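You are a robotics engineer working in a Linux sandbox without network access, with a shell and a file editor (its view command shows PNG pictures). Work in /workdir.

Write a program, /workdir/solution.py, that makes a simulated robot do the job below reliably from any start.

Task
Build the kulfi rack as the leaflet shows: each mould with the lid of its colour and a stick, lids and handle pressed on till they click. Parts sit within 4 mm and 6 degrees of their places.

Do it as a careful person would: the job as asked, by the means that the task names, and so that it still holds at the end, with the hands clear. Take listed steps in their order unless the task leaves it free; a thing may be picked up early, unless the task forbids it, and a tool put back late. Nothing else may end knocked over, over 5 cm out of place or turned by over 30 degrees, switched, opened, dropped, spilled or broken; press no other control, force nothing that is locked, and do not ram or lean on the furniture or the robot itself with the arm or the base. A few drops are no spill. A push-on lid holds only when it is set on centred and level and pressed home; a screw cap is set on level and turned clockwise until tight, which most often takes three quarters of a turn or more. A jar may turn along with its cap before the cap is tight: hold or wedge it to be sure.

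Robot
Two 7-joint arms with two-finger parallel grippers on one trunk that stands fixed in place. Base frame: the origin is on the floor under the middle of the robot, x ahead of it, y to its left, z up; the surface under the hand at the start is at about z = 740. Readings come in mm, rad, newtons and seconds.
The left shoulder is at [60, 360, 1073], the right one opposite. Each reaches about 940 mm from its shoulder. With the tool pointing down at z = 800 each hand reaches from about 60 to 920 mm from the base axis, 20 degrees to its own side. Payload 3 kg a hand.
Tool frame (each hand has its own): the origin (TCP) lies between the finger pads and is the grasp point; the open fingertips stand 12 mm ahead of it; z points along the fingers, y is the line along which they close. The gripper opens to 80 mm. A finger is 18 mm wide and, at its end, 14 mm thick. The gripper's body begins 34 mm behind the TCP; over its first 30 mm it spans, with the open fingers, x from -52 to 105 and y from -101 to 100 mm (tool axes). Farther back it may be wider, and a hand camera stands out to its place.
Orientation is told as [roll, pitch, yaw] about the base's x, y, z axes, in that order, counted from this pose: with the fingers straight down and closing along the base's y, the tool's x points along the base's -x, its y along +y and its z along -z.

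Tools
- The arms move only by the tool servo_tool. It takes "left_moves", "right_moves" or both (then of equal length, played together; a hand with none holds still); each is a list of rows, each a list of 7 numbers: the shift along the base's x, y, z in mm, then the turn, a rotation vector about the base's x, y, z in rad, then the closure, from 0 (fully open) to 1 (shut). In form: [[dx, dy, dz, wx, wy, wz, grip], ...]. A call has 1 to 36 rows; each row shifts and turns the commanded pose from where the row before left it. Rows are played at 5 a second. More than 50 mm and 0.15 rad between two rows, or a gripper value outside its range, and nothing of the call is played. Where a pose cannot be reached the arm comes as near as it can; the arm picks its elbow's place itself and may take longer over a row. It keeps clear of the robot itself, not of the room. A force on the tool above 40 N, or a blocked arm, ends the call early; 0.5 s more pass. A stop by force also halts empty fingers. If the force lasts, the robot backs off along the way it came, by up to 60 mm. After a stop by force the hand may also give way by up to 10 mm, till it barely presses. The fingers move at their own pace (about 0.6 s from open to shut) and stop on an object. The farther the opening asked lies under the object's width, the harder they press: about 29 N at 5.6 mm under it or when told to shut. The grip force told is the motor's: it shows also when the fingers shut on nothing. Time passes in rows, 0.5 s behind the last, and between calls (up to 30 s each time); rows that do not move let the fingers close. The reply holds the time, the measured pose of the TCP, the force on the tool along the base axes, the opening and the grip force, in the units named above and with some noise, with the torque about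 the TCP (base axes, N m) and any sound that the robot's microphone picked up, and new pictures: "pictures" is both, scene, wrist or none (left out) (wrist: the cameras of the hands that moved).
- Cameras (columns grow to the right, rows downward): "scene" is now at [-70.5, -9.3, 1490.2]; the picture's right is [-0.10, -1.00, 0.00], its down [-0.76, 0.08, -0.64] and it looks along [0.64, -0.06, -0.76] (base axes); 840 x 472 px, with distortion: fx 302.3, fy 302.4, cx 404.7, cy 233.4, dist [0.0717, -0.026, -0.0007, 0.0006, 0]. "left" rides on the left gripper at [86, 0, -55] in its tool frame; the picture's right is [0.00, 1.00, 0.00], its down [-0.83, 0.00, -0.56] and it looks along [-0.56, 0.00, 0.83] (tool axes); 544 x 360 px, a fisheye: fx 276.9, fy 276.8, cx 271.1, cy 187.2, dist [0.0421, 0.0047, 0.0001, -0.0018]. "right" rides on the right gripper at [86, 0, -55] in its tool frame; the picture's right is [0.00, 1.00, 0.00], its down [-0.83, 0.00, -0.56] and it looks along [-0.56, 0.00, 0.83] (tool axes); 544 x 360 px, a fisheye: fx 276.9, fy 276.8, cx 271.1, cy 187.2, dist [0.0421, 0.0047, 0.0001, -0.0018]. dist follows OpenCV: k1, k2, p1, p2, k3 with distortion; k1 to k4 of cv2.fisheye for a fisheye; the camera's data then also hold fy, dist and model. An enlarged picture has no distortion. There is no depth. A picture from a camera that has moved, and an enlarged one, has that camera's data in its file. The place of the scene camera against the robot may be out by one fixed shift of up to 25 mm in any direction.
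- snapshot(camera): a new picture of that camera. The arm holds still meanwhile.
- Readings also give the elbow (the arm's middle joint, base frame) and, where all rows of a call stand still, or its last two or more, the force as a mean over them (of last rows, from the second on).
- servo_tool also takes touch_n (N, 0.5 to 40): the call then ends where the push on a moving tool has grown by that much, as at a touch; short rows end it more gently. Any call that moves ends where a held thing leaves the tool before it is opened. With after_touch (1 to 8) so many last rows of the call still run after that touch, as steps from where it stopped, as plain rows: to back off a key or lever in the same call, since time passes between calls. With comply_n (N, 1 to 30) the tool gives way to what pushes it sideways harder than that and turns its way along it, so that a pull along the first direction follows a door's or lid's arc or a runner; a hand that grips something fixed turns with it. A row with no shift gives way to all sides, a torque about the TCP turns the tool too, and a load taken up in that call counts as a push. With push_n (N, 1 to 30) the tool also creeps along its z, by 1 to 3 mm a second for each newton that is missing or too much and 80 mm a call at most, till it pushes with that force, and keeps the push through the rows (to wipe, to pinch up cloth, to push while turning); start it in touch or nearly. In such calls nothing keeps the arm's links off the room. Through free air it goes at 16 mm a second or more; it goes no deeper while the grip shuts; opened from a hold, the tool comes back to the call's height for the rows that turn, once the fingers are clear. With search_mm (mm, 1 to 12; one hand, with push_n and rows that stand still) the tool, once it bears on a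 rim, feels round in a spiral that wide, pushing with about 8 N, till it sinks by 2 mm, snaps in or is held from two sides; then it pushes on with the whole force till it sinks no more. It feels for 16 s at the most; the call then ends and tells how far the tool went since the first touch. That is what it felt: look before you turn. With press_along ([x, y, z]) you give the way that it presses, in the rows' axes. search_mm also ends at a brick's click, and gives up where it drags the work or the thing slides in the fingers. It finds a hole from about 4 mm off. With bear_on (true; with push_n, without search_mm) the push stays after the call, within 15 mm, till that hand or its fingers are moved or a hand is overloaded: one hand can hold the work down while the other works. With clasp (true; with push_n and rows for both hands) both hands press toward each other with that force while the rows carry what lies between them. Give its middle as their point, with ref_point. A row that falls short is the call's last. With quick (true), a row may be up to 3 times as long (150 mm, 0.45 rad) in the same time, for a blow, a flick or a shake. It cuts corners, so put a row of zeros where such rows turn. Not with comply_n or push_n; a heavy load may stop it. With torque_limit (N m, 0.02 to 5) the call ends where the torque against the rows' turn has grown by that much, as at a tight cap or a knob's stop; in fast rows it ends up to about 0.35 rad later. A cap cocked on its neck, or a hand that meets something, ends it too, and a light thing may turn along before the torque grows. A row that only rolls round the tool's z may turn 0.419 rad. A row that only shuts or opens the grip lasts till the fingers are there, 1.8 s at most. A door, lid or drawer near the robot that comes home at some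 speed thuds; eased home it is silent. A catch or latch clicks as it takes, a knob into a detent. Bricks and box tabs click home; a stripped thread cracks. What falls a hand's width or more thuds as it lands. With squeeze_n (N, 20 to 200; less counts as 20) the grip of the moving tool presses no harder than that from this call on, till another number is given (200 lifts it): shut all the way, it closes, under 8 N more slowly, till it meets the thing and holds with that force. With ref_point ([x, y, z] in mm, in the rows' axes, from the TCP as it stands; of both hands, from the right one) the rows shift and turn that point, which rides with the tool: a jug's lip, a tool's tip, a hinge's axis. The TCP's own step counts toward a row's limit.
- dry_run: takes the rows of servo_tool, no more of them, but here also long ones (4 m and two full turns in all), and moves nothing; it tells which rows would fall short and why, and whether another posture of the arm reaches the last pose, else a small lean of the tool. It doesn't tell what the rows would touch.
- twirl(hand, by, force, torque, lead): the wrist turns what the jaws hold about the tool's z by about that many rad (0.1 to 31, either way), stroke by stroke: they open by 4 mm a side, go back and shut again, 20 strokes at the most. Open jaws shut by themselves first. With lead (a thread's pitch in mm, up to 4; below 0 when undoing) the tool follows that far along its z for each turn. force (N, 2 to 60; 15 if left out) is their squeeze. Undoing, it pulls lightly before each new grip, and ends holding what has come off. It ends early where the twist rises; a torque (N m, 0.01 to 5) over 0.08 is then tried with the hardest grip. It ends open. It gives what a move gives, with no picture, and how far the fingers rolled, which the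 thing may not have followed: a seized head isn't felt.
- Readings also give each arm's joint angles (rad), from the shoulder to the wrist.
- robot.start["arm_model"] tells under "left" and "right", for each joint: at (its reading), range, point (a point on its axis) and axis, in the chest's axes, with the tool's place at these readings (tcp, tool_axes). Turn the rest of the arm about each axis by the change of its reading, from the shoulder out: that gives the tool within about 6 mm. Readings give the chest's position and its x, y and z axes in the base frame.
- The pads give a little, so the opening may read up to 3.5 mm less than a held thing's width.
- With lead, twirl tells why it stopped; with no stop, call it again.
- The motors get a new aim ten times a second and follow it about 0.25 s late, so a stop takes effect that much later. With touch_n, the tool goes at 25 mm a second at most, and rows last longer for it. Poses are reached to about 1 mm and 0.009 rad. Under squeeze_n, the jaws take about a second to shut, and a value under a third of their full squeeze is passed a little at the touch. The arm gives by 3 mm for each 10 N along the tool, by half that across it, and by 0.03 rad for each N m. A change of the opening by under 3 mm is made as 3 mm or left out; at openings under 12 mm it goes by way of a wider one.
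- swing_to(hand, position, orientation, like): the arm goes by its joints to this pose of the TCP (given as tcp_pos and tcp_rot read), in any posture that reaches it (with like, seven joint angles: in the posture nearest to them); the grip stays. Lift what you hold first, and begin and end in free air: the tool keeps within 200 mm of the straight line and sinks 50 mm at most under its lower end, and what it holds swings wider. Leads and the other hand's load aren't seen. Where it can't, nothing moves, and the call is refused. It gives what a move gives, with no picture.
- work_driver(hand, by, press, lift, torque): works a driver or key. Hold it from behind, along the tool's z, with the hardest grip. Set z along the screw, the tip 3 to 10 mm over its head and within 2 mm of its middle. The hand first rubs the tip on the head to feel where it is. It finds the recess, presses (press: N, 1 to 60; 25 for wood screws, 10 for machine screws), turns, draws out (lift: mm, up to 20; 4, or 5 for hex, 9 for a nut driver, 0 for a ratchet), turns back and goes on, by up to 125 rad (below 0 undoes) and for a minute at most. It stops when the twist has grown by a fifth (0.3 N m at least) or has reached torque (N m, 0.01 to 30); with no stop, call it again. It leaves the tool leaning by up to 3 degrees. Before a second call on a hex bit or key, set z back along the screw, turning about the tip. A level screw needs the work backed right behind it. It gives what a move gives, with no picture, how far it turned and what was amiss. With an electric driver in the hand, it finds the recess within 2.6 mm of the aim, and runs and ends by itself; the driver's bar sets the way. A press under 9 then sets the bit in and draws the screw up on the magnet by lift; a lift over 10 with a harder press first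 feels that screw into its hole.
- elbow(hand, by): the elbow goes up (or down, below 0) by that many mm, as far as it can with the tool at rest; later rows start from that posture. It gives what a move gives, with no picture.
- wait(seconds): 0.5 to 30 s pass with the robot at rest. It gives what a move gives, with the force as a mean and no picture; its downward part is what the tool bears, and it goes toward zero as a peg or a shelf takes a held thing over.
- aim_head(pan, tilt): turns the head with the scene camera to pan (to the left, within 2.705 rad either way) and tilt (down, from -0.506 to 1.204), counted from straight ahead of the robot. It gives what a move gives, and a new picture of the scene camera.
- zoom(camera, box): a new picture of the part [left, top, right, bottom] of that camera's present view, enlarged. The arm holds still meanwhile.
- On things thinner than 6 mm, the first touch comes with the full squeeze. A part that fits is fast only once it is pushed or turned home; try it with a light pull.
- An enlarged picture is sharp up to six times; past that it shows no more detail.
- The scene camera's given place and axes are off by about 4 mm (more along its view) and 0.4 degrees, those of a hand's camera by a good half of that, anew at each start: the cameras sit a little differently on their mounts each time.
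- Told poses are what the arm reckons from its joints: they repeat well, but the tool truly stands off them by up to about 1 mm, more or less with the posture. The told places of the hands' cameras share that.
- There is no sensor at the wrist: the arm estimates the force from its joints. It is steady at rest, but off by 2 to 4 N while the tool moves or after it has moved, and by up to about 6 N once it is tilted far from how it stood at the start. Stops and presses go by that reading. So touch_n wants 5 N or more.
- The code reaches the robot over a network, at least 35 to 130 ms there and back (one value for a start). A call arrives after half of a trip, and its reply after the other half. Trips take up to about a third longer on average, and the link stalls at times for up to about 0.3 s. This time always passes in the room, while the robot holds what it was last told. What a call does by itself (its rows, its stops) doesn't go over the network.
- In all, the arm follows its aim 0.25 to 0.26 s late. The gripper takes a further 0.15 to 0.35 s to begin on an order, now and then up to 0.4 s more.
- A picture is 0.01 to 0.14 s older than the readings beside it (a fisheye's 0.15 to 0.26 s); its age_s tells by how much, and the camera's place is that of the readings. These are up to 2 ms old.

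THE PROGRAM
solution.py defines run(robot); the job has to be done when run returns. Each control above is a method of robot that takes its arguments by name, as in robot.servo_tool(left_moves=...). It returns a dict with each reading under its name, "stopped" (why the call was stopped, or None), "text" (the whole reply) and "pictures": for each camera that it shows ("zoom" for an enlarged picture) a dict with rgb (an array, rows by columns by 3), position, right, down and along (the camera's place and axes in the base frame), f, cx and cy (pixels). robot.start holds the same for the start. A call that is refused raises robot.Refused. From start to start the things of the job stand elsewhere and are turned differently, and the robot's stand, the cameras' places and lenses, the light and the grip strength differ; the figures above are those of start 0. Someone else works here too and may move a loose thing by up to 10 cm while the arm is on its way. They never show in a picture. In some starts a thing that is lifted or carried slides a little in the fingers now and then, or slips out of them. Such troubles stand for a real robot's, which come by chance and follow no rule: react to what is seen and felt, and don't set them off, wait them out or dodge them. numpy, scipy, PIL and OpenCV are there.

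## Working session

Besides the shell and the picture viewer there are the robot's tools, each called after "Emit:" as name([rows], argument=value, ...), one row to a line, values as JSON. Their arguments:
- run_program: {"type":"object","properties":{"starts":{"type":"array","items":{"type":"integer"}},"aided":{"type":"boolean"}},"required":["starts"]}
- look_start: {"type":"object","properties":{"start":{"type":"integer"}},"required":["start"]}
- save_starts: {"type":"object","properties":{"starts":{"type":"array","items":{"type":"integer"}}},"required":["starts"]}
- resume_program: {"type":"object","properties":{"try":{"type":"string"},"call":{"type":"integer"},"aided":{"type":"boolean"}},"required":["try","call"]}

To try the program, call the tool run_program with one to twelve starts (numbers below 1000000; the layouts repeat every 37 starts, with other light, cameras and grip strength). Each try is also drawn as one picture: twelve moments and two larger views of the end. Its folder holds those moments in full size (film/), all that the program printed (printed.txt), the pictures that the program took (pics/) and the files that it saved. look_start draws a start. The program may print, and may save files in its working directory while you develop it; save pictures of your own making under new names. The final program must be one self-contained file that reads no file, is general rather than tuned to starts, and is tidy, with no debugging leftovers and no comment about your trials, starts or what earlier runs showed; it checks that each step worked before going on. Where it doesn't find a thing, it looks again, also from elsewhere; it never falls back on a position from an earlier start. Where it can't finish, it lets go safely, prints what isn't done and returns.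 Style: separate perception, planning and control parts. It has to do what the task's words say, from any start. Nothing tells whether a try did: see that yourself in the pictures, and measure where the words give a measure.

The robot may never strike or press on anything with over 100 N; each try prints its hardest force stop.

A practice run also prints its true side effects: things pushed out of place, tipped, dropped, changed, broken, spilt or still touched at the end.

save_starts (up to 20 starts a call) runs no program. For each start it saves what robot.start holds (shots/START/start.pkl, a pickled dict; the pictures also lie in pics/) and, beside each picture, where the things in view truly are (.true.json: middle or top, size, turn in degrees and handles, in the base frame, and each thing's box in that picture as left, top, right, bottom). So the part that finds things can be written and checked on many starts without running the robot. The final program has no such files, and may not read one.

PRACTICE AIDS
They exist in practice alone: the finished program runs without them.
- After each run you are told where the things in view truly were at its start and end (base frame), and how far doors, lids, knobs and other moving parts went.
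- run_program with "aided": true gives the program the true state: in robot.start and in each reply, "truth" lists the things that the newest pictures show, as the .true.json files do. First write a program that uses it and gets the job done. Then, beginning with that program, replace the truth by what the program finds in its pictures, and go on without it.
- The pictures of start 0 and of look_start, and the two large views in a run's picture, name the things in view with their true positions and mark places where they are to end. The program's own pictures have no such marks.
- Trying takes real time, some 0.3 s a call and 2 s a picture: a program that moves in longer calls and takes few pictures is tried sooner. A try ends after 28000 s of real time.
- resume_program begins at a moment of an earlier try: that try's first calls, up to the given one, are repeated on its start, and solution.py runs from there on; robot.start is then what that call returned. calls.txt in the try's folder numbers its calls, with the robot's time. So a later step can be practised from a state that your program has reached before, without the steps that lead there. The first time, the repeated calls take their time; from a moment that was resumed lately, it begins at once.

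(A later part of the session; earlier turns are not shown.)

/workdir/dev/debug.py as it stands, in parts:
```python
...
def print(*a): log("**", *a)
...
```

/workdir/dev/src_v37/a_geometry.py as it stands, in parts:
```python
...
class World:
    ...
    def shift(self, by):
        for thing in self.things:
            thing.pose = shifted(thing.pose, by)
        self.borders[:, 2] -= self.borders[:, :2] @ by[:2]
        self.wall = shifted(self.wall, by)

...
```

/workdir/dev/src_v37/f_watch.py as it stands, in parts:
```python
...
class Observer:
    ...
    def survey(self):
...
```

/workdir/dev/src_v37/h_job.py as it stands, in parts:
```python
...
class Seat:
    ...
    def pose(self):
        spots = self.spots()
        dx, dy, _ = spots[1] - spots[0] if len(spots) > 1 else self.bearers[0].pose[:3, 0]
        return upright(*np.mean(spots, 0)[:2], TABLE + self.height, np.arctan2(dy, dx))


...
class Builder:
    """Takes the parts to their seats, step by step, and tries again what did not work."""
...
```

```bash
cd /workdir; python3 - <<'E'
from PIL import Image, ImageDraw
import glob,os
fs=sorted(glob.glob(f'runs/037_start141/pics/*.png'),key=lambda f:int(os.path.basename(f).split('_')[0]))
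fs=[f for f in fs if 1335<=int(os.path.basename(f).split('_')[0])<=1490]
print(len(fs))
W=214
m=Image.new('RGB',(7*W,((len(fs)+6)//7)*W))
for i,f in enumerate(fs):
    im=Image.open(f).convert('RGB'); im.thumbnail((W,W))
    m.paste(im,((i%7)*W,(i//7)*W)); ImageDraw.Draw(m).text(((i%7)*W+4,(i//7)*W+4),os.path.basename(f)[:-4],fill=(255,255,0))
m.save('/tmp/m.png')
E
cat dev/x_skip.py | head -40; cat dev/x_drop.py | head -50; grep CAL runs/038_start141/log.txt; tail -130 runs/037_start141/calls.txt | awk '{print $1,$4}' | tr '\n' ' '
```

```text
44
def build(self):
    self.survey(); bad = set()
    for step in self.steps():
        if bad & set(step.bearers): bad.add(step.name); continue
        try: self.do(step)
        except Setback as why:
            bad.add(step.name); log("** FAIL", step.name, why); self.held = None
            for arm in self.arms.values():
                if np.linalg.norm((arm.pose - parking(arm.side))[:3, 3]) > 20:
                    arm.look(); arm.set_fingers(60); arm.move(raised(arm.aim, 60)); v = arm.look()
                    log("truth", [(t["name"], t["centre"], t["tilt"]) for t in v.picture["_truth"] if t["tilt"] > 5])
    for arm in self.arms.values(): self.travel(arm, parking(arm.side))
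    self.scene_view(); self.scene_view(self.things["base"].balls()[:, :3] @ np.eye(3) + np.array([[0, 0, 0], [0, 0, 190]])[np.arange(len(BASE.balls)) % 2])
    log("** failed:", sorted(bad))
Builder.build = build


# ---- practice only: drops on purpose, to test the recovery
RNG = np.random.default_rng(int(time.time() * 1000) % 2 ** 31)
CHANCE = {"post": .3, "deck": .25, "mould": .3, "lid": .3, "stick": .3, "handle": .7}
DROP = {"left": None, "count": Counter()}
def _armed(self, out, thing, grip, spin):
    DROP["left"] = None
    if RNG.uniform() < CHANCE[thing.name.split()[-1]] and DROP["count"][thing] < 1 and not STATE.get("raking"):
        DROP["left"] = RNG.uniform()
wrap_method(Arm, "grasp", after=_armed)
_play = Arm.play
def play(self, poses, **options):
    if self.part and DROP["left"] is not None and not options and len(poses) > 3:
        first = self.way_out is not None
        if first and DROP["left"] > .25: return _play(self, poses, **options)
        k = int(len(poses) * (.5 + 2 * DROP["left"] if first else (DROP["left"] - .25) / .75))
        DROP["left"] = None; DROP["count"][self.part] += 1; thing = self.part
        poses = poses[:k + 3]
        if len(poses) > 30: _play(self, poses[:-30]); poses = poses[-30:]
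        rows = self.rows(poses)
        for r in rows[self.side + "_moves"][-4:]: r[6] = 1 - (self.grip.width + 5) / 80
        self.read(self.robot.servo_tool(**rows)); self.aim = self.pose
        self.robot.wait(seconds=1)
        self.read(self.robot.servo_tool(**self.rows([self.aim] * 3)))
        log("** DROPPED", thing.name, self.carried.middle, "gap", self.gap)
        self.check_grip("")
        return _play(self, [poses[-1]])
    return _play(self, poses, **options)
Arm.play = play
def _where(self, out, t, e):
    key = t.name.split()[-1]; B = np.linalg.inv(self.world.all_of(BASE)[0].pose)
    T = [u for u in STATE["truth"] if u["name"].endswith(key) and t.colour in u["name"]]
    u = min(T, key=lambda u: np.linalg.norm(u["centre"] - t.middle)) if T else None
    L = B @ t.pose
    log("** LANDED", t.name, out, carry(B, t.middle), "lean %.0f" % (lean_of(t.pose) / DEG), "dir %.0f" % (np.degrees(np.arctan2(L[1, 2], L[0, 2])) % 180), *(("TRUE", carry(B, u["centre"]), u["tilt"]) if u else ()))
    WORLDS.append([(o.name, o.pose) for o in self.world.things] + [self.world.things.index(t)])
    pickle.dump(WORLDS, open("worlds.pkl", "wb"))
WORLDS = []
wrap_method(Observer, "locate", after=_where)
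def build(self):
    STATE.update(world=self.world, builder=self)
    self.observer.survey()
    self.steps = leaflet_steps(self.world)
    while seats := self.due_seats():
        live = [seat for seat in seats if seat.patience > 0 and seat.ready]
        if not live:
            log("** SKIP", [s.name for s in seats])
            self.steps = [[s for s in step if s not in seats] for step in self.steps]
            continue
   72 CAL right [-0.2 -0.9  0.2] [ 0.2 -0.1 -0. ] head [-0.3 -3.5 -3.6]
  110 CAL left [ 0.7 -0.8 -2.9] [0.1 0.1 0. ] head [ 0.2 -2.3 -3.6]
1436 servo_tool 1437 swing_to 1438 dry_run 1439 servo_tool 1440 dry_run 1441 dry_run 1442 dry_run 1443 dry_run 1444 servo_tool 1445 servo_tool 1446 swing_to 1447 dry_run 1448 servo_tool 1449 dry_run 1450 dry_run 1451 dry_run 1452 dry_run 1453 servo_tool 1454 servo_tool 1455 swing_to 1456 dry_run 1457 servo_tool 1458 dry_run 1459 dry_run 1460 dry_run 1461 dry_run 1462 servo_tool 1463 servo_tool 1464 swing_to 1465 dry_run 1466 servo_tool 1467 dry_run 1468 dry_run 1469 dry_run 1470 dry_run 1471 servo_tool 1472 servo_tool 1473 swing_to 1474 dry_run 1475 servo_tool 1476 dry_run 1477 dry_run 1478 dry_run 1479 dry_run 1480 servo_tool 1481 servo_tool 1482 swing_to 1483 dry_run 1484 servo_tool 1485 dry_run 1486 dry_run 1487 dry_run 1488 dry_run 1489 servo_tool 1490 servo_tool 1491 swing_to 1492 dry_run 1493 servo_tool 1494 dry_run 1495 dry_run 1496 dry_run 1497 dry_run 1498 servo_tool 1499 servo_tool 1500 swing_to 1501 dry_run 1502 servo_tool 1503 dry_run 1504 dry_run 1505 dry_run 1506 dry_run 1507 servo_tool 1508 servo_tool 1509 swing_to 1510 dry_run 1511 servo_tool 1512 dry_run 1513 dry_run 1514 dry_run 1515 dry_run 1516 servo_tool 1517 servo_tool 1518 swing_to 1519 dry_run 1520 servo_tool 1521 dry_run 1522 dry_run 1523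 dry_run 1524 dry_run 1525 servo_tool 1526 servo_tool 1527 swing_to 1528 dry_run 1529 servo_tool 1530 dry_run 1531 dry_run 1532 dry_run 1533 dry_run 1534 servo_tool 1535 servo_tool 1536 swing_to 1537 dry_run 1538 servo_tool 1539 dry_run 1540 dry_run 1541 dry_run 1542 dry_run 1543 servo_tool 1544 servo_tool 1545 swing_to 1546 dry_run 1547 servo_tool 1548 dry_run 1549 dry_run 1550 dry_run 1551 dry_run 1552 servo_tool 1553 servo_tool 1554 swing_to 1555 dry_run 1556 servo_tool 1557 dry_run 1558 dry_run 1559 dry_run 1560 dry_run 1561 servo_tool 1562 servo_tool 1563 swing_to 1564 dry_run 1565 servo_tool 
```

View /tmp/m.png

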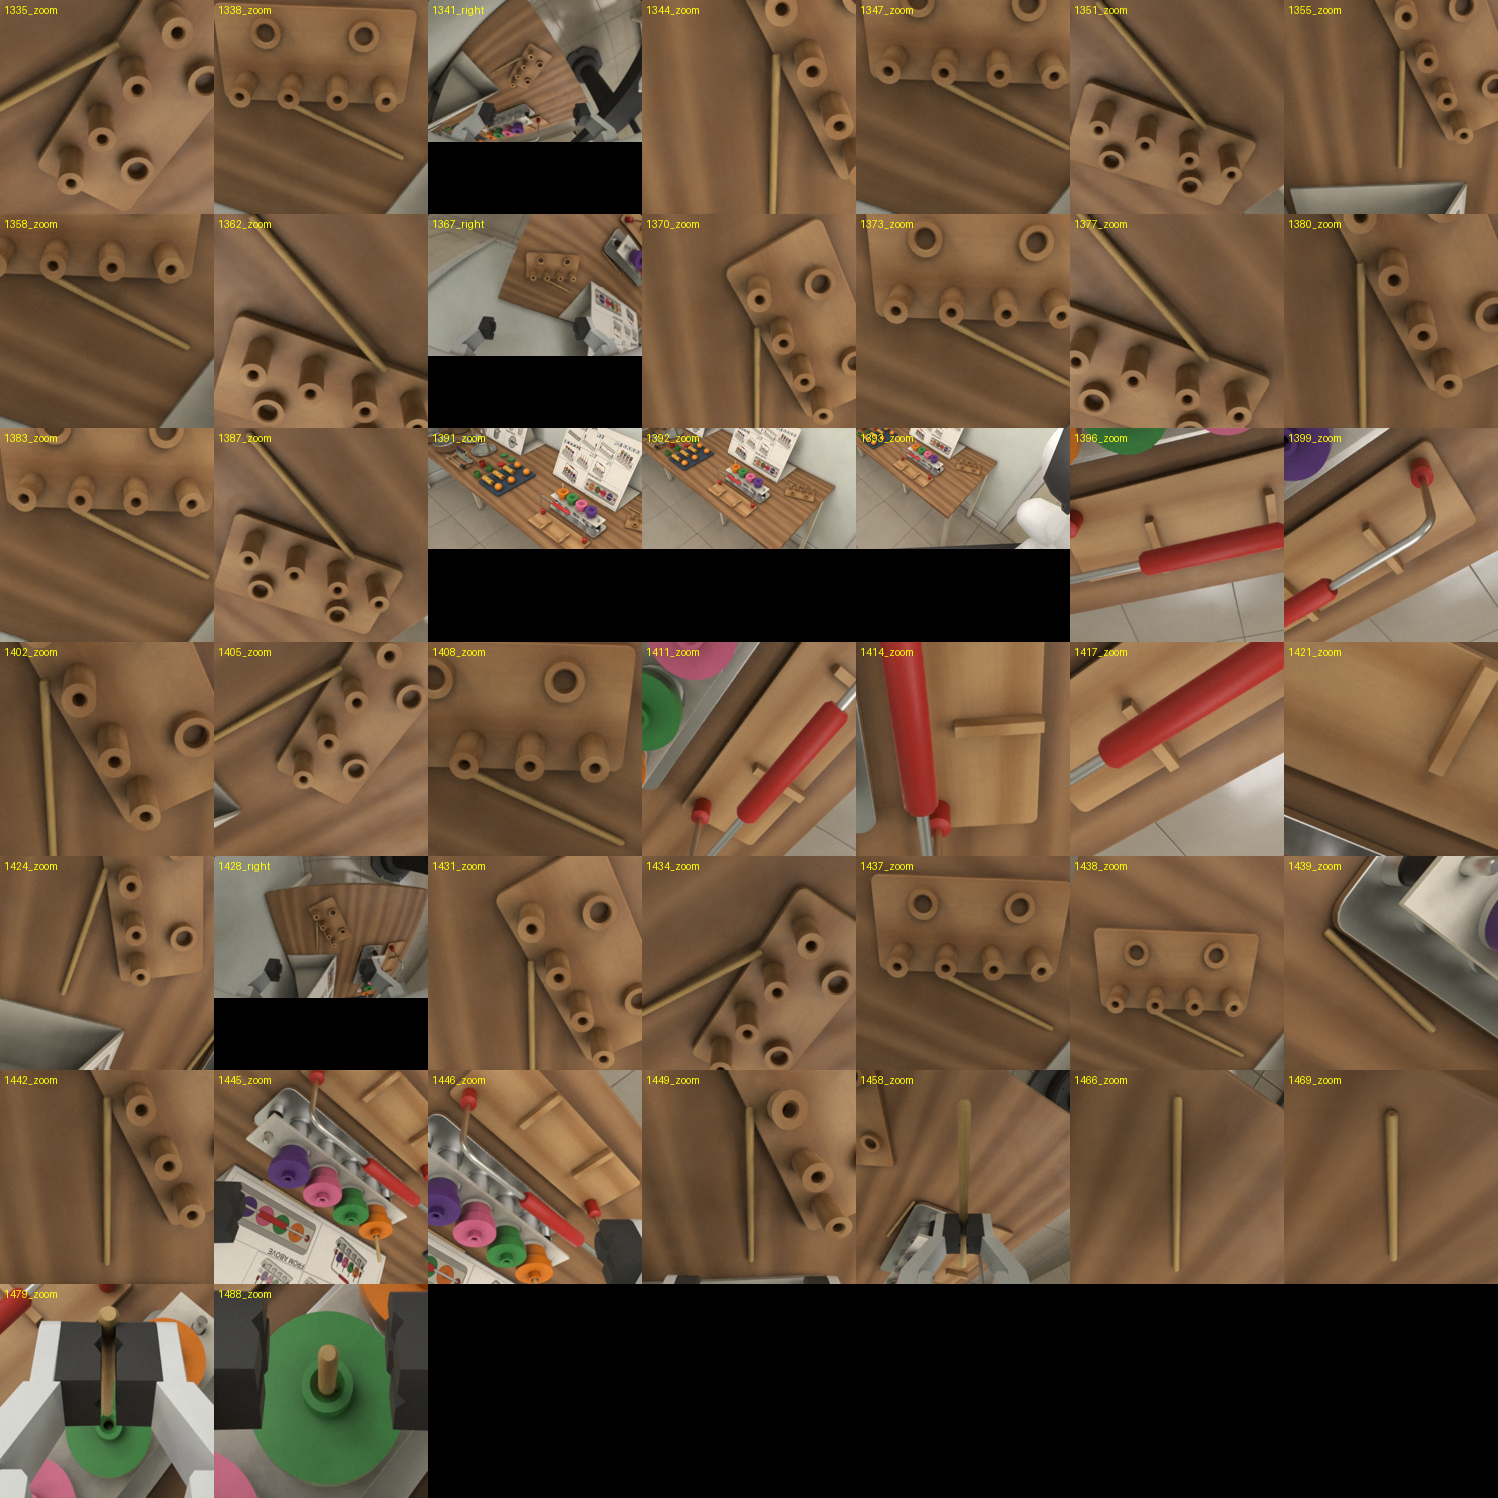

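```bash
cd /workdir; cat > dev/x_survey.py <<'E'


# ---- practice only: survey and dump the world
def build(self):
    STATE.update(world=self.world, builder=self)
    self.observer.survey()
    w = self.world
    json.dump(dict(things=[(t.name, t.colour, t.pose.tolist(), w.things.index(t.carrier) if t.carrier else None) for t in w.things],
                   wall=w.wall.tolist(), borders=w.borders.tolist(), head=self.observer.head.shift.tolist(),
                   corr={s: a.correction.tolist() for s, a in self.crew.arms.items()}), open("world.json", "w"))
Builder.build = build
E
./build.sh debug dev/x_survey.py; cat src/c_find.py
```

```text
2891 solution.py
# ======================================================================================
# Perception: finding a part anywhere in a picture
# ======================================================================================

@dataclass(eq=False)
class Stance:
    """A way for a part to rest, and the colours that it then shows.

    Each probe is (points of the part, colour, whether they should have it); no colour means the
    part's own. The part looks the same again after the given turn about the vertical. With no
    turn it is round, and its points are given with x toward the camera.
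    """
    rest: np.ndarray
    probes: list
    turn: float = 0.0

    def at(self, height):
        """The same stance on something of this height."""
        return replace(self, rest=raised(self.rest, height))


def resting(shape, turn=(0, 0, 0)):
    """The pose of a shape that is turned so and rests on the table over the origin."""
    thing = Thing("", shape, make_pose(turn=turn))
    balls = thing.balls()
    lowest = (balls[:, 2] - balls[:, 3]).min() if any(turn) else 0
    return shifted(thing.pose, (*-thing.middle[:2], TABLE - lowest))


def on_leaflet(xs, heights):
    return np.array([(x, h * np.sin(LEAFLET_LEAN), h * np.cos(LEAFLET_LEAN))
                     for x in xs for h in heights])


def handle_tipped(angle):
    return Stance(resting(HANDLE, (angle * DEG, 0, 0)), [
        (spread((-36, -12, 12, 36), [0], [BAR_HEIGHT]), "red", True),
        (np.vstack([spread(PIN_PLACES, [0], (7, 15)), [(0, 0, BAR_HEIGHT)]]), "red", True),
        (spread((-60, 60), [0], [BAR_HEIGHT]), "red", False)], 2 * np.pi if angle else np.pi)


def stick_tipped(angle):
    return Stance(resting(STICK, (0, angle * DEG, 0)), [
        (spread([0], [0], (8, 62, 117)), "straw", True),
        (spread([0], [0], np.linspace(5, 120, 12)), "straw", True),
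        (spread([0], [0], (-16, -9, 134, 141)), "straw", False)], np.pi * (1 + (angle < 90)))


ON_TABLE = upright(0, 0, TABLE)
ON_SIDE = (0, np.pi / 2, 0)

DECK_FLAT = Stance(ON_TABLE, [
    (spread((-108, 0, 108), (-17, 17), [5]), "pale", True),
    (spread(MOULD_PLACES.values(), (-6, 6), [4]), "pale", False),
    (spread((-130, -54, 54, 130), (-19, 19), [5]), "pale", True),
    (np.vstack([spread((-100, 0, 100), (-38, 38), [3]), spread((-148, 148), (-15, 15), [3])]),
     "pale", False)], np.pi)
BASE_FLAT = Stance(ON_TABLE, [
    (spread((-100, 0, 100), (-30, 30), [10]), "pale", True),
    (spread((-128, -81, -27, 27, 81, 128), (-28, 0, 28), [10]), "pale", True),
    (spread((-100, -35, 35, 100), (-53, 53), [8]), "pale", False),
    (spread((-150, 150), (-25, 25), [8]), "pale", False)], np.pi)
HOLDER_FULL = Stance(ON_TABLE, [
    *[(stand + spread([0], [0], (22, 29, 36)), "black", True) for stand in POST_STANDS],
    (spread((-58, -12, 0, 12, 58), (-12, 12), [37]), "black", False)], 2 * np.pi)
LEAFLET_STANDING = Stance(ON_TABLE, [
    (on_leaflet((-195, -10, 195), [8]), "pale", True),
    (spread((-190, -120, -40, 40, 120, 190), [-14], [0]), "pale", False),
    (on_leaflet((-200, 200), (25, 60, 100, 150, 220)), "pale", True),
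    (np.vstack([on_leaflet((-224, 224), [4]), spread((-224, 224), [-8], [0])]), "pale", False)],
    2 * np.pi)
POST_STANDING = Stance(ON_TABLE, [
    (spread([6], (-4, 4), (22, 30, 38)), "black", True),
    (spread([0], (-17, 17), (22, 38)), "black", False)])
POST_LYING = Stance(resting(POST, ON_SIDE), [
    (spread([-3], (-3, 3), (21, 32, 43)), "black", True),
    (spread([0], (-17, 17), (21, 32, 43)), "black", False)], 2 * np.pi)
MOULD_STANDING = Stance(ON_TABLE, [
    (circle(11, 85, 9)[0], "", True),
    (np.array([(19, 0, 70), (16.5, 9.5, 70), (16.5, -9.5, 70)]), "", True),
    (spread([16], (-5, 0, 5), (25, 42)), "", False),
    (np.vstack([spread((-8, 4), (-29, 29), [85]), [(-30, 0, 85)]]), "", False)])
MOULD_LYING = Stance(resting(MOULD, (0, np.pi / 2 - np.arctan(6.7 / 85), 0)), [
    (np.vstack([spread([-19], [0], (61, 69)), spread([-15], (-12, 12), (61, 69))]), "", True),
    (np.vstack([spread([-15], (-6, 0, 6), (8, 22, 36, 50)), [(-20, 0, 80)]]), "pale", True),
    (spread([0], (-31, 31), (20, 65)), "", False)], 2 * np.pi)
LID_FLAT = Stance(ON_TABLE, [
    (circle(17, 12, 9)[0], "", True),
    (np.vstack([spread((-8, 8), (-31, 31), [6]), [(31, 0, 0), (-31, 0, 12)]]), "", False)])
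LID_OVERTURNED = Stance(resting(LID, (np.pi, 0, 0)), [
    (circle(17, 0, 9)[0], "", True),
    (np.vstack([spread((-8, 8), (-31, 31), [6]), [(33, 0, 12), (-31, 0, 0)]]), "", False)])
LID_ON_EDGE = Stance(resting(LID, ON_SIDE), [
    (np.vstack([spread([-12], (-17, 17), [6]), spread([-22], (-7, 7), [6])]), "", True),
    (np.vstack([spread([0], (-33, 33), [6]), spread([0], [0], (-26, 38))]), "", False)], 2 * np.pi)
STICK_LYING = stick_tipped(90)
HANDLE_STANDING, HANDLE_LYING = handle_tipped(0), handle_tipped(90)

# The stances in which each shape is looked for; the first is the one that it has at the start.
STANCES = {
    BASE: [BASE_FLAT], HOLDER: [HOLDER_FULL], LEAFLET: [LEAFLET_STANDING], TRAY: [],
    DECK: [DECK_FLAT.at(DECK_STAND[2]), DECK_FLAT],
    POST: [POST_STANDING.at(8), POST_LYING],
    MOULD: [MOULD_STANDING, MOULD_LYING],
    LID: [LID_FLAT, LID_OVERTURNED, LID_ON_EDGE],
    STICK: [STICK_LYING, *map(stick_tipped, (60, 35))],
    HANDLE: [HANDLE_STANDING.at(HANDLE_STAND[2]), HANDLE_STANDING.at(40), HANDLE_LYING,
             HANDLE_LYING.at(14), *[handle_tipped(angle).at(4) for angle in (20, 40, 60, 75)]]}


def span_of(thing):
    """How far a thing reaches out sideways from its middle."""
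    return np.linalg.norm((thing.points - thing.middle)[:, :2], axis=1).max()


def colour_score(view, stance, colour, x, y, yaw):
    """For each place and turn, how well the colours there match the stance's probes."""
    score, live = np.ones(len(x)), np.arange(len(x))
    for points, paint, wanted in stance.probes:
        cos, sin = np.cos(yaw[live, None]), np.sin(yaw[live, None])
        px, py, pz = carry(stance.rest, points).T
        world = np.stack(np.broadcast_arrays(x[live, None] + cos * px - sin * py,
                                             y[live, None] + sin * px + cos * py, pz), -1)
        pixels = np.rint(view.project(world)).astype(int)
        shown = view.shows(pixels, 0)
        pixels[~shown] = 0
        share = view.paint(paint or colour)[pixels[..., 1], pixels[..., 0]]
        score[live] *= np.where(shown, share if wanted else 1 - share, 0.4 * (not wanted)).mean(1)
        live = live[score[live] > 0.15]
    return np.where(score > 0.15, score, 0)


def spot(view, thing, stance, centre, radius):
    """Yields the likeliest poses of a thing near the centre, judged by colour alone."""
    span = span_of(replace(thing, pose=stance.rest))
    step = 3.5 if span < 100 else 6.0
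    x, y = np.mgrid[-radius:radius:step, -radius:radius:step].reshape(2, -1)
    x, y = np.array([x, y])[:, np.hypot(x, y) < radius] + np.array(centre)[:2, None]
    if stance.turn:
        yaws = np.arange(0, stance.turn, 1.2 * step / span)
        scores = np.array([colour_score(view, stance, thing.colour, x, y, np.full(len(x), yaw))
                           for yaw in yaws])
    else:
        yaws = np.arctan2(view.eye[1] - y, view.eye[0] - x)
        scores = colour_score(view, stance, thing.colour, x, y, yaws)[None]
    turns, places = np.nonzero(scores)
    scores = scores[turns, places]
    x, y, yaws = x[places], y[places], yaws[turns if stance.turn else places]
    while scores.any():
        best = scores.argmax()
        yield scores[best], upright(x[best], y[best], 0, yaws[best]) @ stance.rest
        same = np.hypot(x - x[best], y - y[best]) < 20
        scores[same & (abs(wrap(yaws - yaws[best])) < np.pi / 2)] = 0


def resting_freedom(thing, reach, height=0.3):
    """Freedom of a thing that rests on something: it may lie off sideways and be turned."""
    spins = thing.shape.round and abs(thing.pose[2, 2]) > 0.98
    turn = 0 if spins else min(reach / span_of(thing), 0.3)
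    return Freedom(make_pose(thing.middle), (reach, reach, height * (height > 2), 0, 0, turn),
                   (2 * reach, 2 * reach, height, 0.002, 0.002, 2 * turn + 1e-3))


def standing_freedom(thing, reach, focus=None):
    """The same for a known thing: a stick may lean, and a long part counts most at the focus."""
    if thing.shape is STICK and abs(thing.pose[2, 2]) > 0.9:
        return Freedom(make_pose(thing.middle - 45 * UP), (reach / 2, reach / 2, 0, 0.06, 0.06, 0),
                       (reach / 2.5, reach / 2.5, 0.3, 0.04, 0.04, 1e-3))
    if focus is not None and not thing.shape.round:
        return Freedom(make_pose(focus), (reach, reach, 0, 0, 0, 0.02),
                       (2 * reach, 2 * reach, 0.3, 0.002, 0.002, 0.03))
    return resting_freedom(thing, reach)


def seated_freedom(thing):
    """Freedom of a thing that was just set down, and may stand high or lean."""
    freedom = standing_freedom(thing, 4)
    return replace(freedom, ranges=(4, 4, 4, *freedom.ranges[3:]),
                   sigmas=(4, 4, 2, 0.03, 0.03, freedom.sigmas[5]))


def held_freedom(tool, slide):
    """Freedom of a thing between the fingers: it may slide and swivel along the pads."""
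    return Freedom(tool, np.array((4, 0, 7, 0, 0.12, 0)) * slide,
                   (1.5 * slide ** 2, 0.8, 1.5 * slide ** 2, 0.01 * slide, 0.05 * slide ** 2, 0.01))


def ray_freedom(thing, view):
    """Freedom of a thing whose distance from the camera is told by its size alone."""
    frame = shifted(view.pose, thing.middle - view.eye)
    return Freedom(frame, (4, 4, 35, 0, 0, 0), (20, 20, 60, 0.007, 0.007, 0.02))


def loose_freedom(thing, view):
    """Freedom of a thing that one view has shown, and that may lean or lie on something."""
    ray = unit(view.eye - thing.middle)
    across = unit(np.cross(thing.pose[:3, 2 if thing.shape.round else 0], ray))
    frame = make_pose(thing.middle)
    frame[:3, :3] = np.c_[across, np.cross(ray, across), ray]
    if thing.shape is STICK:
        return Freedom(frame, (0, 20, 60, 0.8, 0, 0), (8, 40, 80, 1.0, 0.05, 0.2))
    dip = min(16 / thing.shape.radius, 0.4)
    return Freedom(frame, (0, 0, 20, dip, 0.25 * (not thing.shape.round), 0),
                   (8, 8, 25, 0.4, 0.05 if thing.shape.round else 0.4, 0.2))


def leaning_freedom(thing):
    """Freedom of a round part that may stand aslant."""
    return Freedom(make_pose(thing.middle), (14, 14, 0, 0.45, 0.45, 0), (15, 15, 3, 0.4, 0.4, 1e-3))


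def hidden_share(view, thing, others):
    """How much of a thing's upper side lies behind other things or outside the view."""
    top = thing.points[thing.points[:, 2] >= np.median(thing.points[:, 2]) - 0.1][::3]
    return 1 - view.sees(top, others).mean()


def vetted(fit, views, thing, others):
    """The fit, counting for less if the thing's colour doesn't show or it is sunk in the table."""
    there, shares = replace(thing, pose=fit.pose), []
    if there.points[:, 2].min() < TABLE - 5:
        return Fit(fit.pose)
    if not len(thing.shape.marks):
        return fit
    marks = carry(fit.pose, thing.shape.marks)
    for view in views:
        columns, rows = np.rint(view.project(marks[view.sees(marks, others)])).astype(int).T
        shares += list(view.paint(thing.shape.paint or thing.colour)[rows, columns])
    return replace(fit, quality=fit.quality * (min(np.mean(shares) / 0.3, 1) if shares else 0.5))


def is_taken(thing, others):
    """Whether another thing is known to be at this thing's place."""
    if thing.shape is STICK:
        return any(np.mean(cKDTree(other.points).query(thing.points)[0] < 8) > 0.5
                   for other in others if other.shape is STICK)
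    return any(np.linalg.norm(other.middle - thing.middle) < 14 for other in others
               if other.shape is thing.shape or other.colour == thing.colour != "")


def find(view, thing, stance, centre, radius, others=(), height=0.3):
    """Where the view may show the thing near the centre, the best fit first."""
    fits = []
    for colours, pose in itertools.islice(spot(view, thing, stance, centre, radius), 25):
        there = replace(thing, pose=pose)
        if len(fits) == 6 or any(fit.quality > 0.9 * colours ** 0.5 for fit in fits):
            break
        end_on = thing.shape is STICK and abs(unit(view.eye - there.middle) @ pose[:3, 2]) > 0.9
        if hidden_share(view, there, others) < 0.6 and not is_taken(there, others) and not end_on:
            freedom = resting_freedom(there, 10, height)
            fit = measure([view], there, freedom, others, tries=1 + (stance.turn > 0))
            fits.append(Fit(fit.pose, fit.quality * colours ** 0.5))
    return best_of(fits)


def best_of(fits):
    return sorted(fits, key=lambda fit: -fit.quality)


def guess(view, thing, stances, centre, radius, others):
    """Where the view may show a missing thing: near its last pose, or in any stance."""
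    fits = [measure([view], thing, standing_freedom(thing, reach), others)
            for reach in (12, 110)[:1 + (not thing.shape.round)]]
    fits = [vetted(fit, [view], thing, others) for fit in fits
            if not is_taken(replace(thing, pose=fit.pose), others)]
    for stance in stances:
        fits += find(view, thing, stance, centre, radius, others)
    return best_of(fits)


def confirm(views, thing, others):
    """Fits a guess from the first view to all views: as it was if that holds, else freely."""
    freedoms = [standing_freedom(thing, 4), loose_freedom(thing, views[0])]
    if thing.shape.round and abs(thing.pose[2, 2]) > 0.7:
        freedoms.append(leaning_freedom(thing))
    rested, *freer = [vetted(measure(views, thing, freedom, others), views, thing, others)
                      for freedom in freedoms]
    freest = max(freer, key=lambda fit: fit.support)
    return freest if freest.support > 1.13 * max(rested.support, 0) else rested


def find_wall(view, leaflet):
    """The pale wall behind the leaflet, which stands where the table ends."""
    depths = np.arange(160, 300, 2)
    points = carry(leaflet, spread(np.arange(260, 331, 10), depths, [0]))
    pixels = np.rint(view.project(points)).astype(int)
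    shown = view.shows(pixels, 0)
    pixels[~shown] = 0
    pale = np.where(shown, view.paint("pale")[pixels[:, 1], pixels[:, 0]], 1)
    depth = depths[np.argmax(pale.reshape(-1, len(depths)).mean(0) > 0.5)]
    return leaflet @ make_pose((0, depth - 4, 0), (np.pi / 2, 0, 0))
```

Emit:
run_program(starts=[141], aided=true)

```text
start 141: the program ran to its end; ended at 153 s after 62 calls; force stops 0; side effects: none; picture: runs/039_start141/film.png
truly, at the start (base frame, mm): kulfi rack base middle [699.0, -13.0, 753.0], turned -137.0 degrees; rack post middle [633.0, -255.0, 782.0], turned -112.0 degrees; rack post middle [606.0, -321.0, 782.0], turned -112.0 degrees; holed deck middle [606.0, 80.0, 762.0], turned -135.0 degrees; orange kulfi mould middle [799.0, 282.0, 782.0], turned 82.0 degrees; bamboo stick middle [677.0, -253.0, 810.0], turned -112.0 degrees; green kulfi mould middle [827.0, 128.0, 782.0], turned 97.0 degrees; bamboo stick middle [663.0, -286.0, 810.0], turned -112.0 degrees; pink kulfi mould middle [894.0, 195.0, 782.0], turned 171.0 degrees; bamboo stick middle [650.0, -320.0, 810.0], turned -112.0 degrees; purple kulfi mould middle [743.0, 227.0, 782.0], turned -173.0 degrees; bamboo stick middle [636.0, -353.0, 810.0], turned -112.0 degrees; orange mould lid middle [415.0, -120.0, 749.0], turned 92.0 degrees; green mould lid middle [450.0, -21.0, 749.0], turned 41.0 degrees; pink mould lid middle [548.0, -214.0, 749.0], turned 45.0 degrees; purple mould lid middle [537.0, -136.0, 749.0], turned -46.0 degrees
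truly, at the end (base frame, mm): kulfi rack base middle [699.0, -13.0, 753.0], turned -137.0 degrees; rack post middle [633.0, -255.0, 782.0], turned -112.0 degrees; rack post middle [606.0, -321.0, 782.0], turned -112.0 degrees; holed deck middle [606.0, 80.0, 762.0], turned -135.0 degrees; orange kulfi mould middle [799.0, 282.0, 782.0], turned 82.0 degrees; bamboo stick middle [677.0, -253.0, 810.0], turned -112.0 degrees; green kulfi mould middle [827.0, 128.0, 782.0], turned 97.0 degrees; bamboo stick middle [663.0, -286.0, 810.0], turned -112.0 degrees; pink kulfi mould middle [894.0, 195.0, 782.0], turned 171.0 degrees; bamboo stick middle [650.0, -320.0, 810.0], turned -112.0 degrees; purple kulfi mould middle [743.0, 227.0, 782.0], turned -173.0 degrees; bamboo stick middle [636.0, -353.0, 810.0], turned -112.0 degrees; orange mould lid middle [415.0, -120.0, 749.0], turned 92.0 degrees; green mould lid middle [450.0, -21.0, 749.0], turned 41.0 degrees; pink mould lid middle [548.0, -214.0, 749.0], turned 45.0 degrees; purple mould lid middle [537.0, -136.0, 749.0], turned -46.0 degrees
  152 ** Not done: the whole rack
```

```bash
cd /workdir; ./build.sh; cat src/b_fit.py; cat dev/refit.py | head -40; cat dev/util.py | head -60
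```

```text
2813 solution.py
# ======================================================================================
# Perception: measuring a part by its edges
# ======================================================================================

# Colours as (middle and half width of the hue in degrees), saturation range, value range.
PAINTS = {
    "orange": ((30, 16), (0.64, 2), (0.3, 2)), "green": ((103, 52), (0.26, 2), (0.18, 2)),
    "pink": ((347, 24), (0.17, 0.66), (0.35, 2)), "purple": ((285, 36), (0.2, 2), (0.15, 2)),
    "red": ((2, 13), (0.58, 2), (0.25, 2)), "pale": ((0, 999), (-1, 0.27), (0.36, 2)),
    "black": ((0, 999), (-1, 2), (-1, 0.25)), "straw": ((38, 22), (0.25, 0.75), (0.25, 2))}
DIRECTIONS = 12
RAY_STEPS = np.r_[np.geomspace(0.4, 20, 20), np.arange(24, 330, 4.0)]


class View:
    """A picture, the camera that took it and the fingers before that camera.

    The correction mends the told pose of the camera.
    """

    def __init__(self, picture, correction=np.eye(4), fingers=()):
        self.picture, self.fingers = picture, fingers
        self.rgb = np.asarray(picture["rgb"], np.float32)
        self.told = make_pose(picture["position"])
        axes = np.array([picture[axis] for axis in ("right", "down", "along")]).T
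        self.told[:3, :3] = Rotation.from_matrix(axes).as_matrix()
        self.pose = self.told @ correction
        self._evidence, self._smooth, self._paint = {}, {}, {}

    @property
    def eye(self):
        return self.pose[:3, 3]

    def project(self, points):
        picture, model = self.picture, self.picture.get("model")
        x, y, z = np.moveaxis(inside_frame(self.pose, points), -1, 0)
        z = np.maximum(z, 1.0)
        x, y = x / z, y / z
        if model == "fisheye":
            radius = np.hypot(x, y) + 1e-9
            angle = np.arctan(radius)
            gain = angle * np.polyval([*picture["dist"][::-1], 1], angle ** 2) / radius
            x, y = x * gain, y * gain
        elif model is not None:
            k1, k2, p1, p2, k3 = picture["dist"]
            r2 = np.minimum(x * x + y * y, 3.0)
            gain = 1 + k1 * r2 + k2 * r2 ** 2 + k3 * r2 ** 3
            x, y = (x * gain + 2 * p1 * x * y + p2 * (r2 + 2 * x * x),
                    y * gain + p1 * (r2 + 2 * y * y) + 2 * p2 * x * y)
        return np.stack([picture["f"] * x + picture["cx"] - 0.5,
                         picture.get("fy", picture["f"]) * y + picture["cy"] - 0.5], -1)

    def shows(self, pixels, border=3):
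        height, width = self.rgb.shape[:2]
        return ((pixels >= border) & (pixels < (width - border, height - border))).all(-1)

    def scale(self, points):
        """Pixels per mm at these points."""
        return self.picture["f"] / np.linalg.norm(points - self.eye, axis=-1)

    def sees(self, points, blockers):
        """Which points are in the picture, and hidden neither by these things nor by fingers."""
        lengths = np.linalg.norm(self.eye - points, axis=1, keepdims=True)
        shares = np.minimum(RAY_STEPS[RAY_STEPS < lengths.max()] / lengths, 1)
        rays = points[:, None] + shares[..., None] * (self.eye - points)[:, None]
        seen = self.shows(self.project(points))
        for blocker in [*blockers, *self.fingers]:
            seen[seen] = ~blocker.contains(rays[seen]).any(1)
        return seen

    def smooth(self, sigma):
        if sigma not in self._smooth:
            self._smooth[sigma] = cv2.GaussianBlur(self.rgb, (0, 0), sigma)
        return self._smooth[sigma]

    def paint(self, name):
        """A map, from 0 to 1, of how well each pixel has the named colour."""
        if name not in self._paint:
            hsv = cv2.cvtColor(self.smooth(0.8) / 255, cv2.COLOR_RGB2HSV)
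            hue, saturation, value = cv2.split(hsv)
            (middle, width), *bands = PAINTS[name]
            share = np.clip((width - abs((hue - middle + 180) % 360 - 180)) / 8 + 0.5, 0, 1)
            for channel, (low, high) in zip((saturation, value), bands):
                share *= np.clip(np.minimum(channel - low, high - channel) / 0.1 + 0.5, 0, 1)
            if name == "straw":
                share *= self.thin_lines()
            self._paint[name] = share
        return self._paint[name]

    def thin_lines(self):
        """A map, from 0 to 1, of the thin things that are brighter than what lies round them."""
        green = self.smooth(0.8)[..., 1]
        size = 2 * int(5 * self.picture["f"] / (self.eye[2] - TABLE)) + 3
        ground = cv2.morphologyEx(green, cv2.MORPH_OPEN, np.ones((size, size), np.uint8))
        return np.clip(((green + 1) / (ground + 1) - 1.04) / 0.12, 0, 1)

    def evidence(self, shrink):
        """For each direction a map, from 0 to 1, of how clearly an edge faces that way."""
        if shrink not in self._evidence:
            small = cv2.resize(self.rgb, None, fx=1 / shrink, fy=1 / shrink,
                               interpolation=cv2.INTER_AREA)
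            gy, gx = np.gradient(cv2.GaussianBlur(small, (0, 0), 0.8), axis=(0, 1))
            xx, xy, yy = (gx * gx).sum(-1), (gx * gy).sum(-1), (gy * gy).sum(-1)
            maps = []
            for a in np.arange(DIRECTIONS) * np.pi / DIRECTIONS:
                c, s = float(np.cos(a)), float(np.sin(a))
                across = np.maximum(c * c * xx + 2 * c * s * xy + s * s * yy, 0)
                maps.append(across / (across + 6 * (xx + yy - across) + 60))
            self._evidence[shrink] = np.array(maps)
        return self._evidence[shrink]


def visible_edges(view, thing, others):
    """Those edge points of a thing that the view shows, with their normals in the picture."""
    points, tangents = thing.shape.edges(inside_frame(thing.pose, view.eye))
    world = carry(thing.pose, points)
    along = unit(view.project(carry(thing.pose, points + 0.2 * tangents)) - view.project(world))
    seen = view.sees(world, [thing, *others])
    return points[seen], along[seen] @ np.array([[0, 1.0], [-1, 0]])


@dataclass
class Matches:
    """Edge points of a shape, and where a view shows an edge next to each of them."""
    view: View
    points: np.ndarray
    normals: np.ndarray
    pixels: np.ndarray
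    weights: np.ndarray
    scale: np.ndarray

    def misses(self, pose):
        """How far, in mm, each point lies beside its edge if the shape has this pose."""
        off = self.view.project(carry(pose, self.points)) - self.pixels
        return (off * self.normals).sum(1) / self.scale

    def extent(self, spacing):
        """How many points there are, if those that crowd together in the view count as one."""
        apart = np.linalg.norm(self.pixels[:, None] - self.pixels, axis=-1) / self.scale / spacing
        return np.sum(1 / np.exp(-apart ** 2).sum(1))


def match_edges(view, pose, points, normals, reach):
    """Looks for the nearest clear edge within reach (mm) across each edge point."""
    world = carry(pose, points)
    pixels, scale = view.project(world), view.scale(world)
    span = max(2.5, reach * np.median(scale))
    offsets = np.linspace(-1.5 * span, 1.5 * span, 2 * int(min(3 * span, 24)) + 1)
    step = offsets[1] - offsets[0]
    image = view.smooth(0.8 if step < 0.9 else 1.5)
    beside = normals[:, ::-1] * (1, -1)
    profiles = 0
    for side in (-1.5, 0, 1.5):
        grid = (pixels + side * beside)[:, None] + offsets[:, None] * normals[:, None]
        profiles += cv2.remap(image, grid.astype(np.float32), None, cv2.INTER_CUBIC,
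                              borderMode=cv2.BORDER_REPLICATE) / 3
    slope = np.linalg.norm(np.gradient(profiles, step, axis=1), axis=2)
    before, here, after = slope[:, :-2], slope[:, 1:-1], slope[:, 2:]
    merit = ((here >= before) & (here > after)) * np.sqrt(here)
    merit *= np.exp(-(offsets[1:-1] / span) ** 2)
    best = np.arange(len(points)), merit.argmax(1)
    bend = np.minimum(before[best] - 2 * here[best] + after[best], -1e-6)
    offset = offsets[1:-1][best[1]] + step * np.clip((before[best] - after[best]) / bend / 2, -1, 1)
    weights = (merit[best] > 0) * here[best] ** 2 / (here[best] ** 2 + 3.5 ** 2)
    return Matches(view, points, normals, pixels + offset[:, None] * normals, weights, scale)


def solve(residuals, sigmas, start, tolerance):
    """The parameters that make the residuals small, outliers aside, and stay near zero."""
    sigmas = np.asarray(sigmas, float)

    def robust(scaled):
        misses, weights = residuals(scaled * sigmas)
        damped = misses / np.sqrt(1 + (misses / tolerance) ** 2)
        return np.r_[weights * damped / 0.7, scaled]

    return least_squares(robust, start / sigmas, method="lm", max_nfev=120).x * sigmas


@dataclass
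class Freedom:
    """How a thing may lie off its assumed pose: shifts along and turns about a frame's axes.

    The whole of each range is searched; each sigma tells how far off it is expected to be.
    """
    frame: np.ndarray
    ranges: tuple
    sigmas: tuple

    def move(self, pose, by):
        return self.frame @ make_pose(by[:3], by[3:]) @ np.linalg.inv(self.frame) @ pose


@dataclass
class Fit:
    """A pose for a thing. The quality is the share of its edges that were found there.

    The extent tells how much of the pictures these edges take up.
    """
    pose: np.ndarray
    quality: float = 0.0
    extent: float = 0.0

    @property
    def support(self):
        """How much more edge it explains than chance would."""
        return (self.quality - 0.25) * self.extent


def edge_evidence(view, world, normals, step):
    """For each of many placings of the edge points, the evidence for them in a view."""
    shrink = max(1, round(0.7 * step * float(view.scale(world[len(world) // 2, 0]))))
    maps = view.evidence(shrink)
    cells = np.rint((view.project(world) + 0.5) / shrink - 0.5).astype(int)
    cells = np.clip(cells, 0, (maps.shape[2] - 1, maps.shape[1] - 1))
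    facing = np.rint(np.arctan2(normals[:, 1], normals[:, 0]) / np.pi * DIRECTIONS).astype(int)
    return maps[facing % DIRECTIONS, cells[..., 1], cells[..., 0]]


def scan(views, thing, freedom, edges, count):
    """Tries the whole range of the freedom coarsely; gives the best few offsets, and the step."""
    to_frame = np.linalg.inv(freedom.frame) @ thing.pose
    local = carry(to_frame, np.vstack([points for points, _ in edges]))
    ranges = np.array(freedom.ranges, float)
    levers = np.r_[1, 1, 1, [np.linalg.norm(np.cross(a, local), axis=1).mean() for a in np.eye(3)]]
    step = max(0.8, 1 / min(float(view.scale(thing.middle)) for view in views))
    while np.prod(2 * np.ceil(ranges * levers / step) + 1) > 16000:
        step *= 1.15
    counts = np.ceil(ranges * levers / step).astype(int)
    axes = [np.linspace(-r, r, 2 * n + 1) for r, n in zip(ranges, counts)]
    offsets = np.stack(np.meshgrid(*axes, indexing="ij"), -1).reshape(-1, 6)
    turns = Rotation.from_rotvec(offsets[:, 3:]).as_matrix().transpose(0, 2, 1)
    some, evidence = slice(None, None, max(1, len(local) // 130)), []
    for view, (points, normals) in zip(views, edges):
        if len(points):
            moved = carry(to_frame, points[some]) @ turns + offsets[:, None, :3]
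            evidence.append(edge_evidence(view, carry(freedom.frame, moved), normals[some], step))
    score = np.hstack(evidence).mean(1) - 0.01 * ((offsets / freedom.sigmas) ** 2).sum(1)
    grid = score.reshape(2 * counts + 1)
    peaks = np.flatnonzero(grid == ndimage.maximum_filter(grid, np.where(counts > 0, 5, 1)))
    return offsets[peaks[np.argsort(-score[peaks])[:count]]], step


def refine(views, thing, freedom, others, offset, step):
    """Draws a thing onto the edges near it; gives its offset and the fit."""
    for turn, reach in enumerate((2 * step, 1.4 * step, step, 0.6, 0.5)):
        pose = freedom.move(thing.pose, offset)
        if turn % 2 == 0:
            edges = [visible_edges(view, replace(thing, pose=pose), others) for view in views]
        matches = [match_edges(view, pose, points, normals, reach)
                   for view, (points, normals) in zip(views, edges) if len(points) > 5]
        if not matches:
            return offset, Fit(pose)
        weights = np.concatenate([match.weights for match in matches])
        tolerance = max(0.5 * reach, 0.7 / np.median(matches[0].scale))

        def residuals(by):
            moved = freedom.move(thing.pose, by)
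            return np.concatenate([match.misses(moved) for match in matches]), weights

        offset = solve(residuals, freedom.sigmas, offset, tolerance)
    quality = np.mean(weights * np.exp(-0.5 * (residuals(offset)[0] / tolerance) ** 2))
    extent = sum(match.extent(thing.shape.spacing) for match in matches)
    return offset, Fit(freedom.move(thing.pose, offset), quality, extent)


def measure(views, thing, freedom, others=(), tries=3):
    """Fits a thing to the views, in which the other things may hide some of it."""
    edges = [visible_edges(view, thing, others) for view in views]
    if max(len(points) for points, _ in edges) < 12:
        return Fit(thing.pose)
    starts, step = scan(views, thing, freedom, edges, tries)
    offsets, fits = zip(*[refine(views, thing, freedom, others, start, step)
                          for start in (np.zeros(6), *starts)])
    doubts = 0.01 * np.sum((np.array(offsets) / freedom.sigmas) ** 2, axis=1)
    supports = np.array([fit.support for fit in fits]) / max(1, *[fit.extent for fit in fits])
    return fits[np.argmax(supports - doubts)]


def calibrate(sightings, level):
    """The camera correction that makes all sightings of the deck agree, and the deck's pose.

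    Each sighting is a view and the deck's pose as measured in it. The deck lies at that level.
    """
    ends = np.array([(x, 0, 5) for x in PIN_PLACES])
    seen = [inside_frame(view.pose, carry(pose, ends)) for view, pose in sightings]
    first = sightings[0][1]

    def unpack(p):
        return (make_pose(p[:3], p[3:6]),
                upright(first[0, 3] + p[6], first[1, 3] + p[7], level, yaw_of(first) + p[8]))

    def residuals(p):
        correction, pose = unpack(p)
        misses = [carry(view.told @ correction, points) - carry(pose, ends)
                  for (view, _), points in zip(sightings, seen)]
        return np.ravel(misses), 1.4

    offset = np.zeros(9)
    for tolerance in (20.0, 1.5):
        offset = solve(residuals, (2, 2, 4, 0.004, 0.004, 0.004, 30, 30, 1), offset, tolerance)
    return unpack(offset)


from fits import *
import re
def recorded(runs,who,key):
    for run in sorted(sum([glob.glob('/workdir/runs/'+r+'_start*') for r in runs],[])):
        try: F=pickle.load(open(run+'/fits.pkl','rb'))
        except FileNotFoundError: continue
        for l in open(run+'/log.txt'):
            m=re.search(r' fit(\d+) (\w+) ',l)
            if m and m[2]==who and F[int(m[1])]['name'].endswith(key): yield run,int(m[1]),F[int(m[1])]
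import sys, json, glob, types, numpy as np, cv2
sys.path.insert(0,'/workdir')
def source(upto='z'):
    return ''.join(open(f).read() for f in sorted(glob.glob('/workdir/src/*.py')) if f.split('/')[-1][0]<=upto)
def module(upto='z'):
    m=types.ModuleType('sol'); sys.modules['sol']=m; open('/tmp/sol.py','w').write(source(upto))
    exec(compile(source(upto),'/tmp/sol.py','exec'),m.__dict__); return m
def load(p):
    p=p[:-4] if p.endswith('.png') else p
    d=json.load(open(p+'.json')); d={k:(np.array(v) if isinstance(v,list) else v) for k,v in d.items()}
    d['rgb']=cv2.imread(p+'.png')[:,:,::-1].copy(); return d
def draw(S,view,items,k=1,text='',crop=False):
    """items: (thing, others)"""
    im=cv2.resize(view.rgb[:,:,::-1].astype(np.uint8),None,fx=k,fy=k,interpolation=cv2.INTER_CUBIC); allp=[]
    for t,o in items:
        P,n=S.visible_edges(view,t,o)
        uv=(view.project(S.carry(t.pose,P))+0.5)*k-0.5; allp.append(uv)
        for u in uv: cv2.circle(im,(int(round(u[0]*16)),int(round(u[1]*16))),14,(255,255,0),-1,cv2.LINE_AA,4)
    if crop and len(np.vstack(allp)):
        a=np.vstack(allp); c=(a.min(0)+a.max(0))/2; h=(a.max(0)-a.min(0)).max()/2+15
        im=cv2.getRectSubPix(im,(int(2*h),int(2*h)),tuple(map(float,c)))
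    if crop: im=cv2.resize(im,(crop,crop),interpolation=cv2.INTER_AREA)
    cv2.putText(im,text,(3,14),0,0.5,(0,0,0),3); cv2.putText(im,text,(3,14),0,0.5,(0,255,255),1)
    return im
def sheet(ims,cols,out='/tmp/m.png',w=None):
    if w: ims=[cv2.resize(i,(w,int(w*i.shape[0]/i.shape[1])),interpolation=cv2.INTER_AREA) for i in ims]
    h=max(i.shape[0] for i in ims); w=max(i.shape[1] for i in ims); rows=-(-len(ims)//cols)
    M=np.zeros((rows*h,cols*w,3),np.uint8)
    for n,i in enumerate(ims): M[n//cols*h:n//cols*h+i.shape[0],n%cols*w:n%cols*w+i.shape[1]]=i
    cv2.imwrite(out,M)
np.set_printoptions(precision=2,suppress=True,linewidth=170)
```

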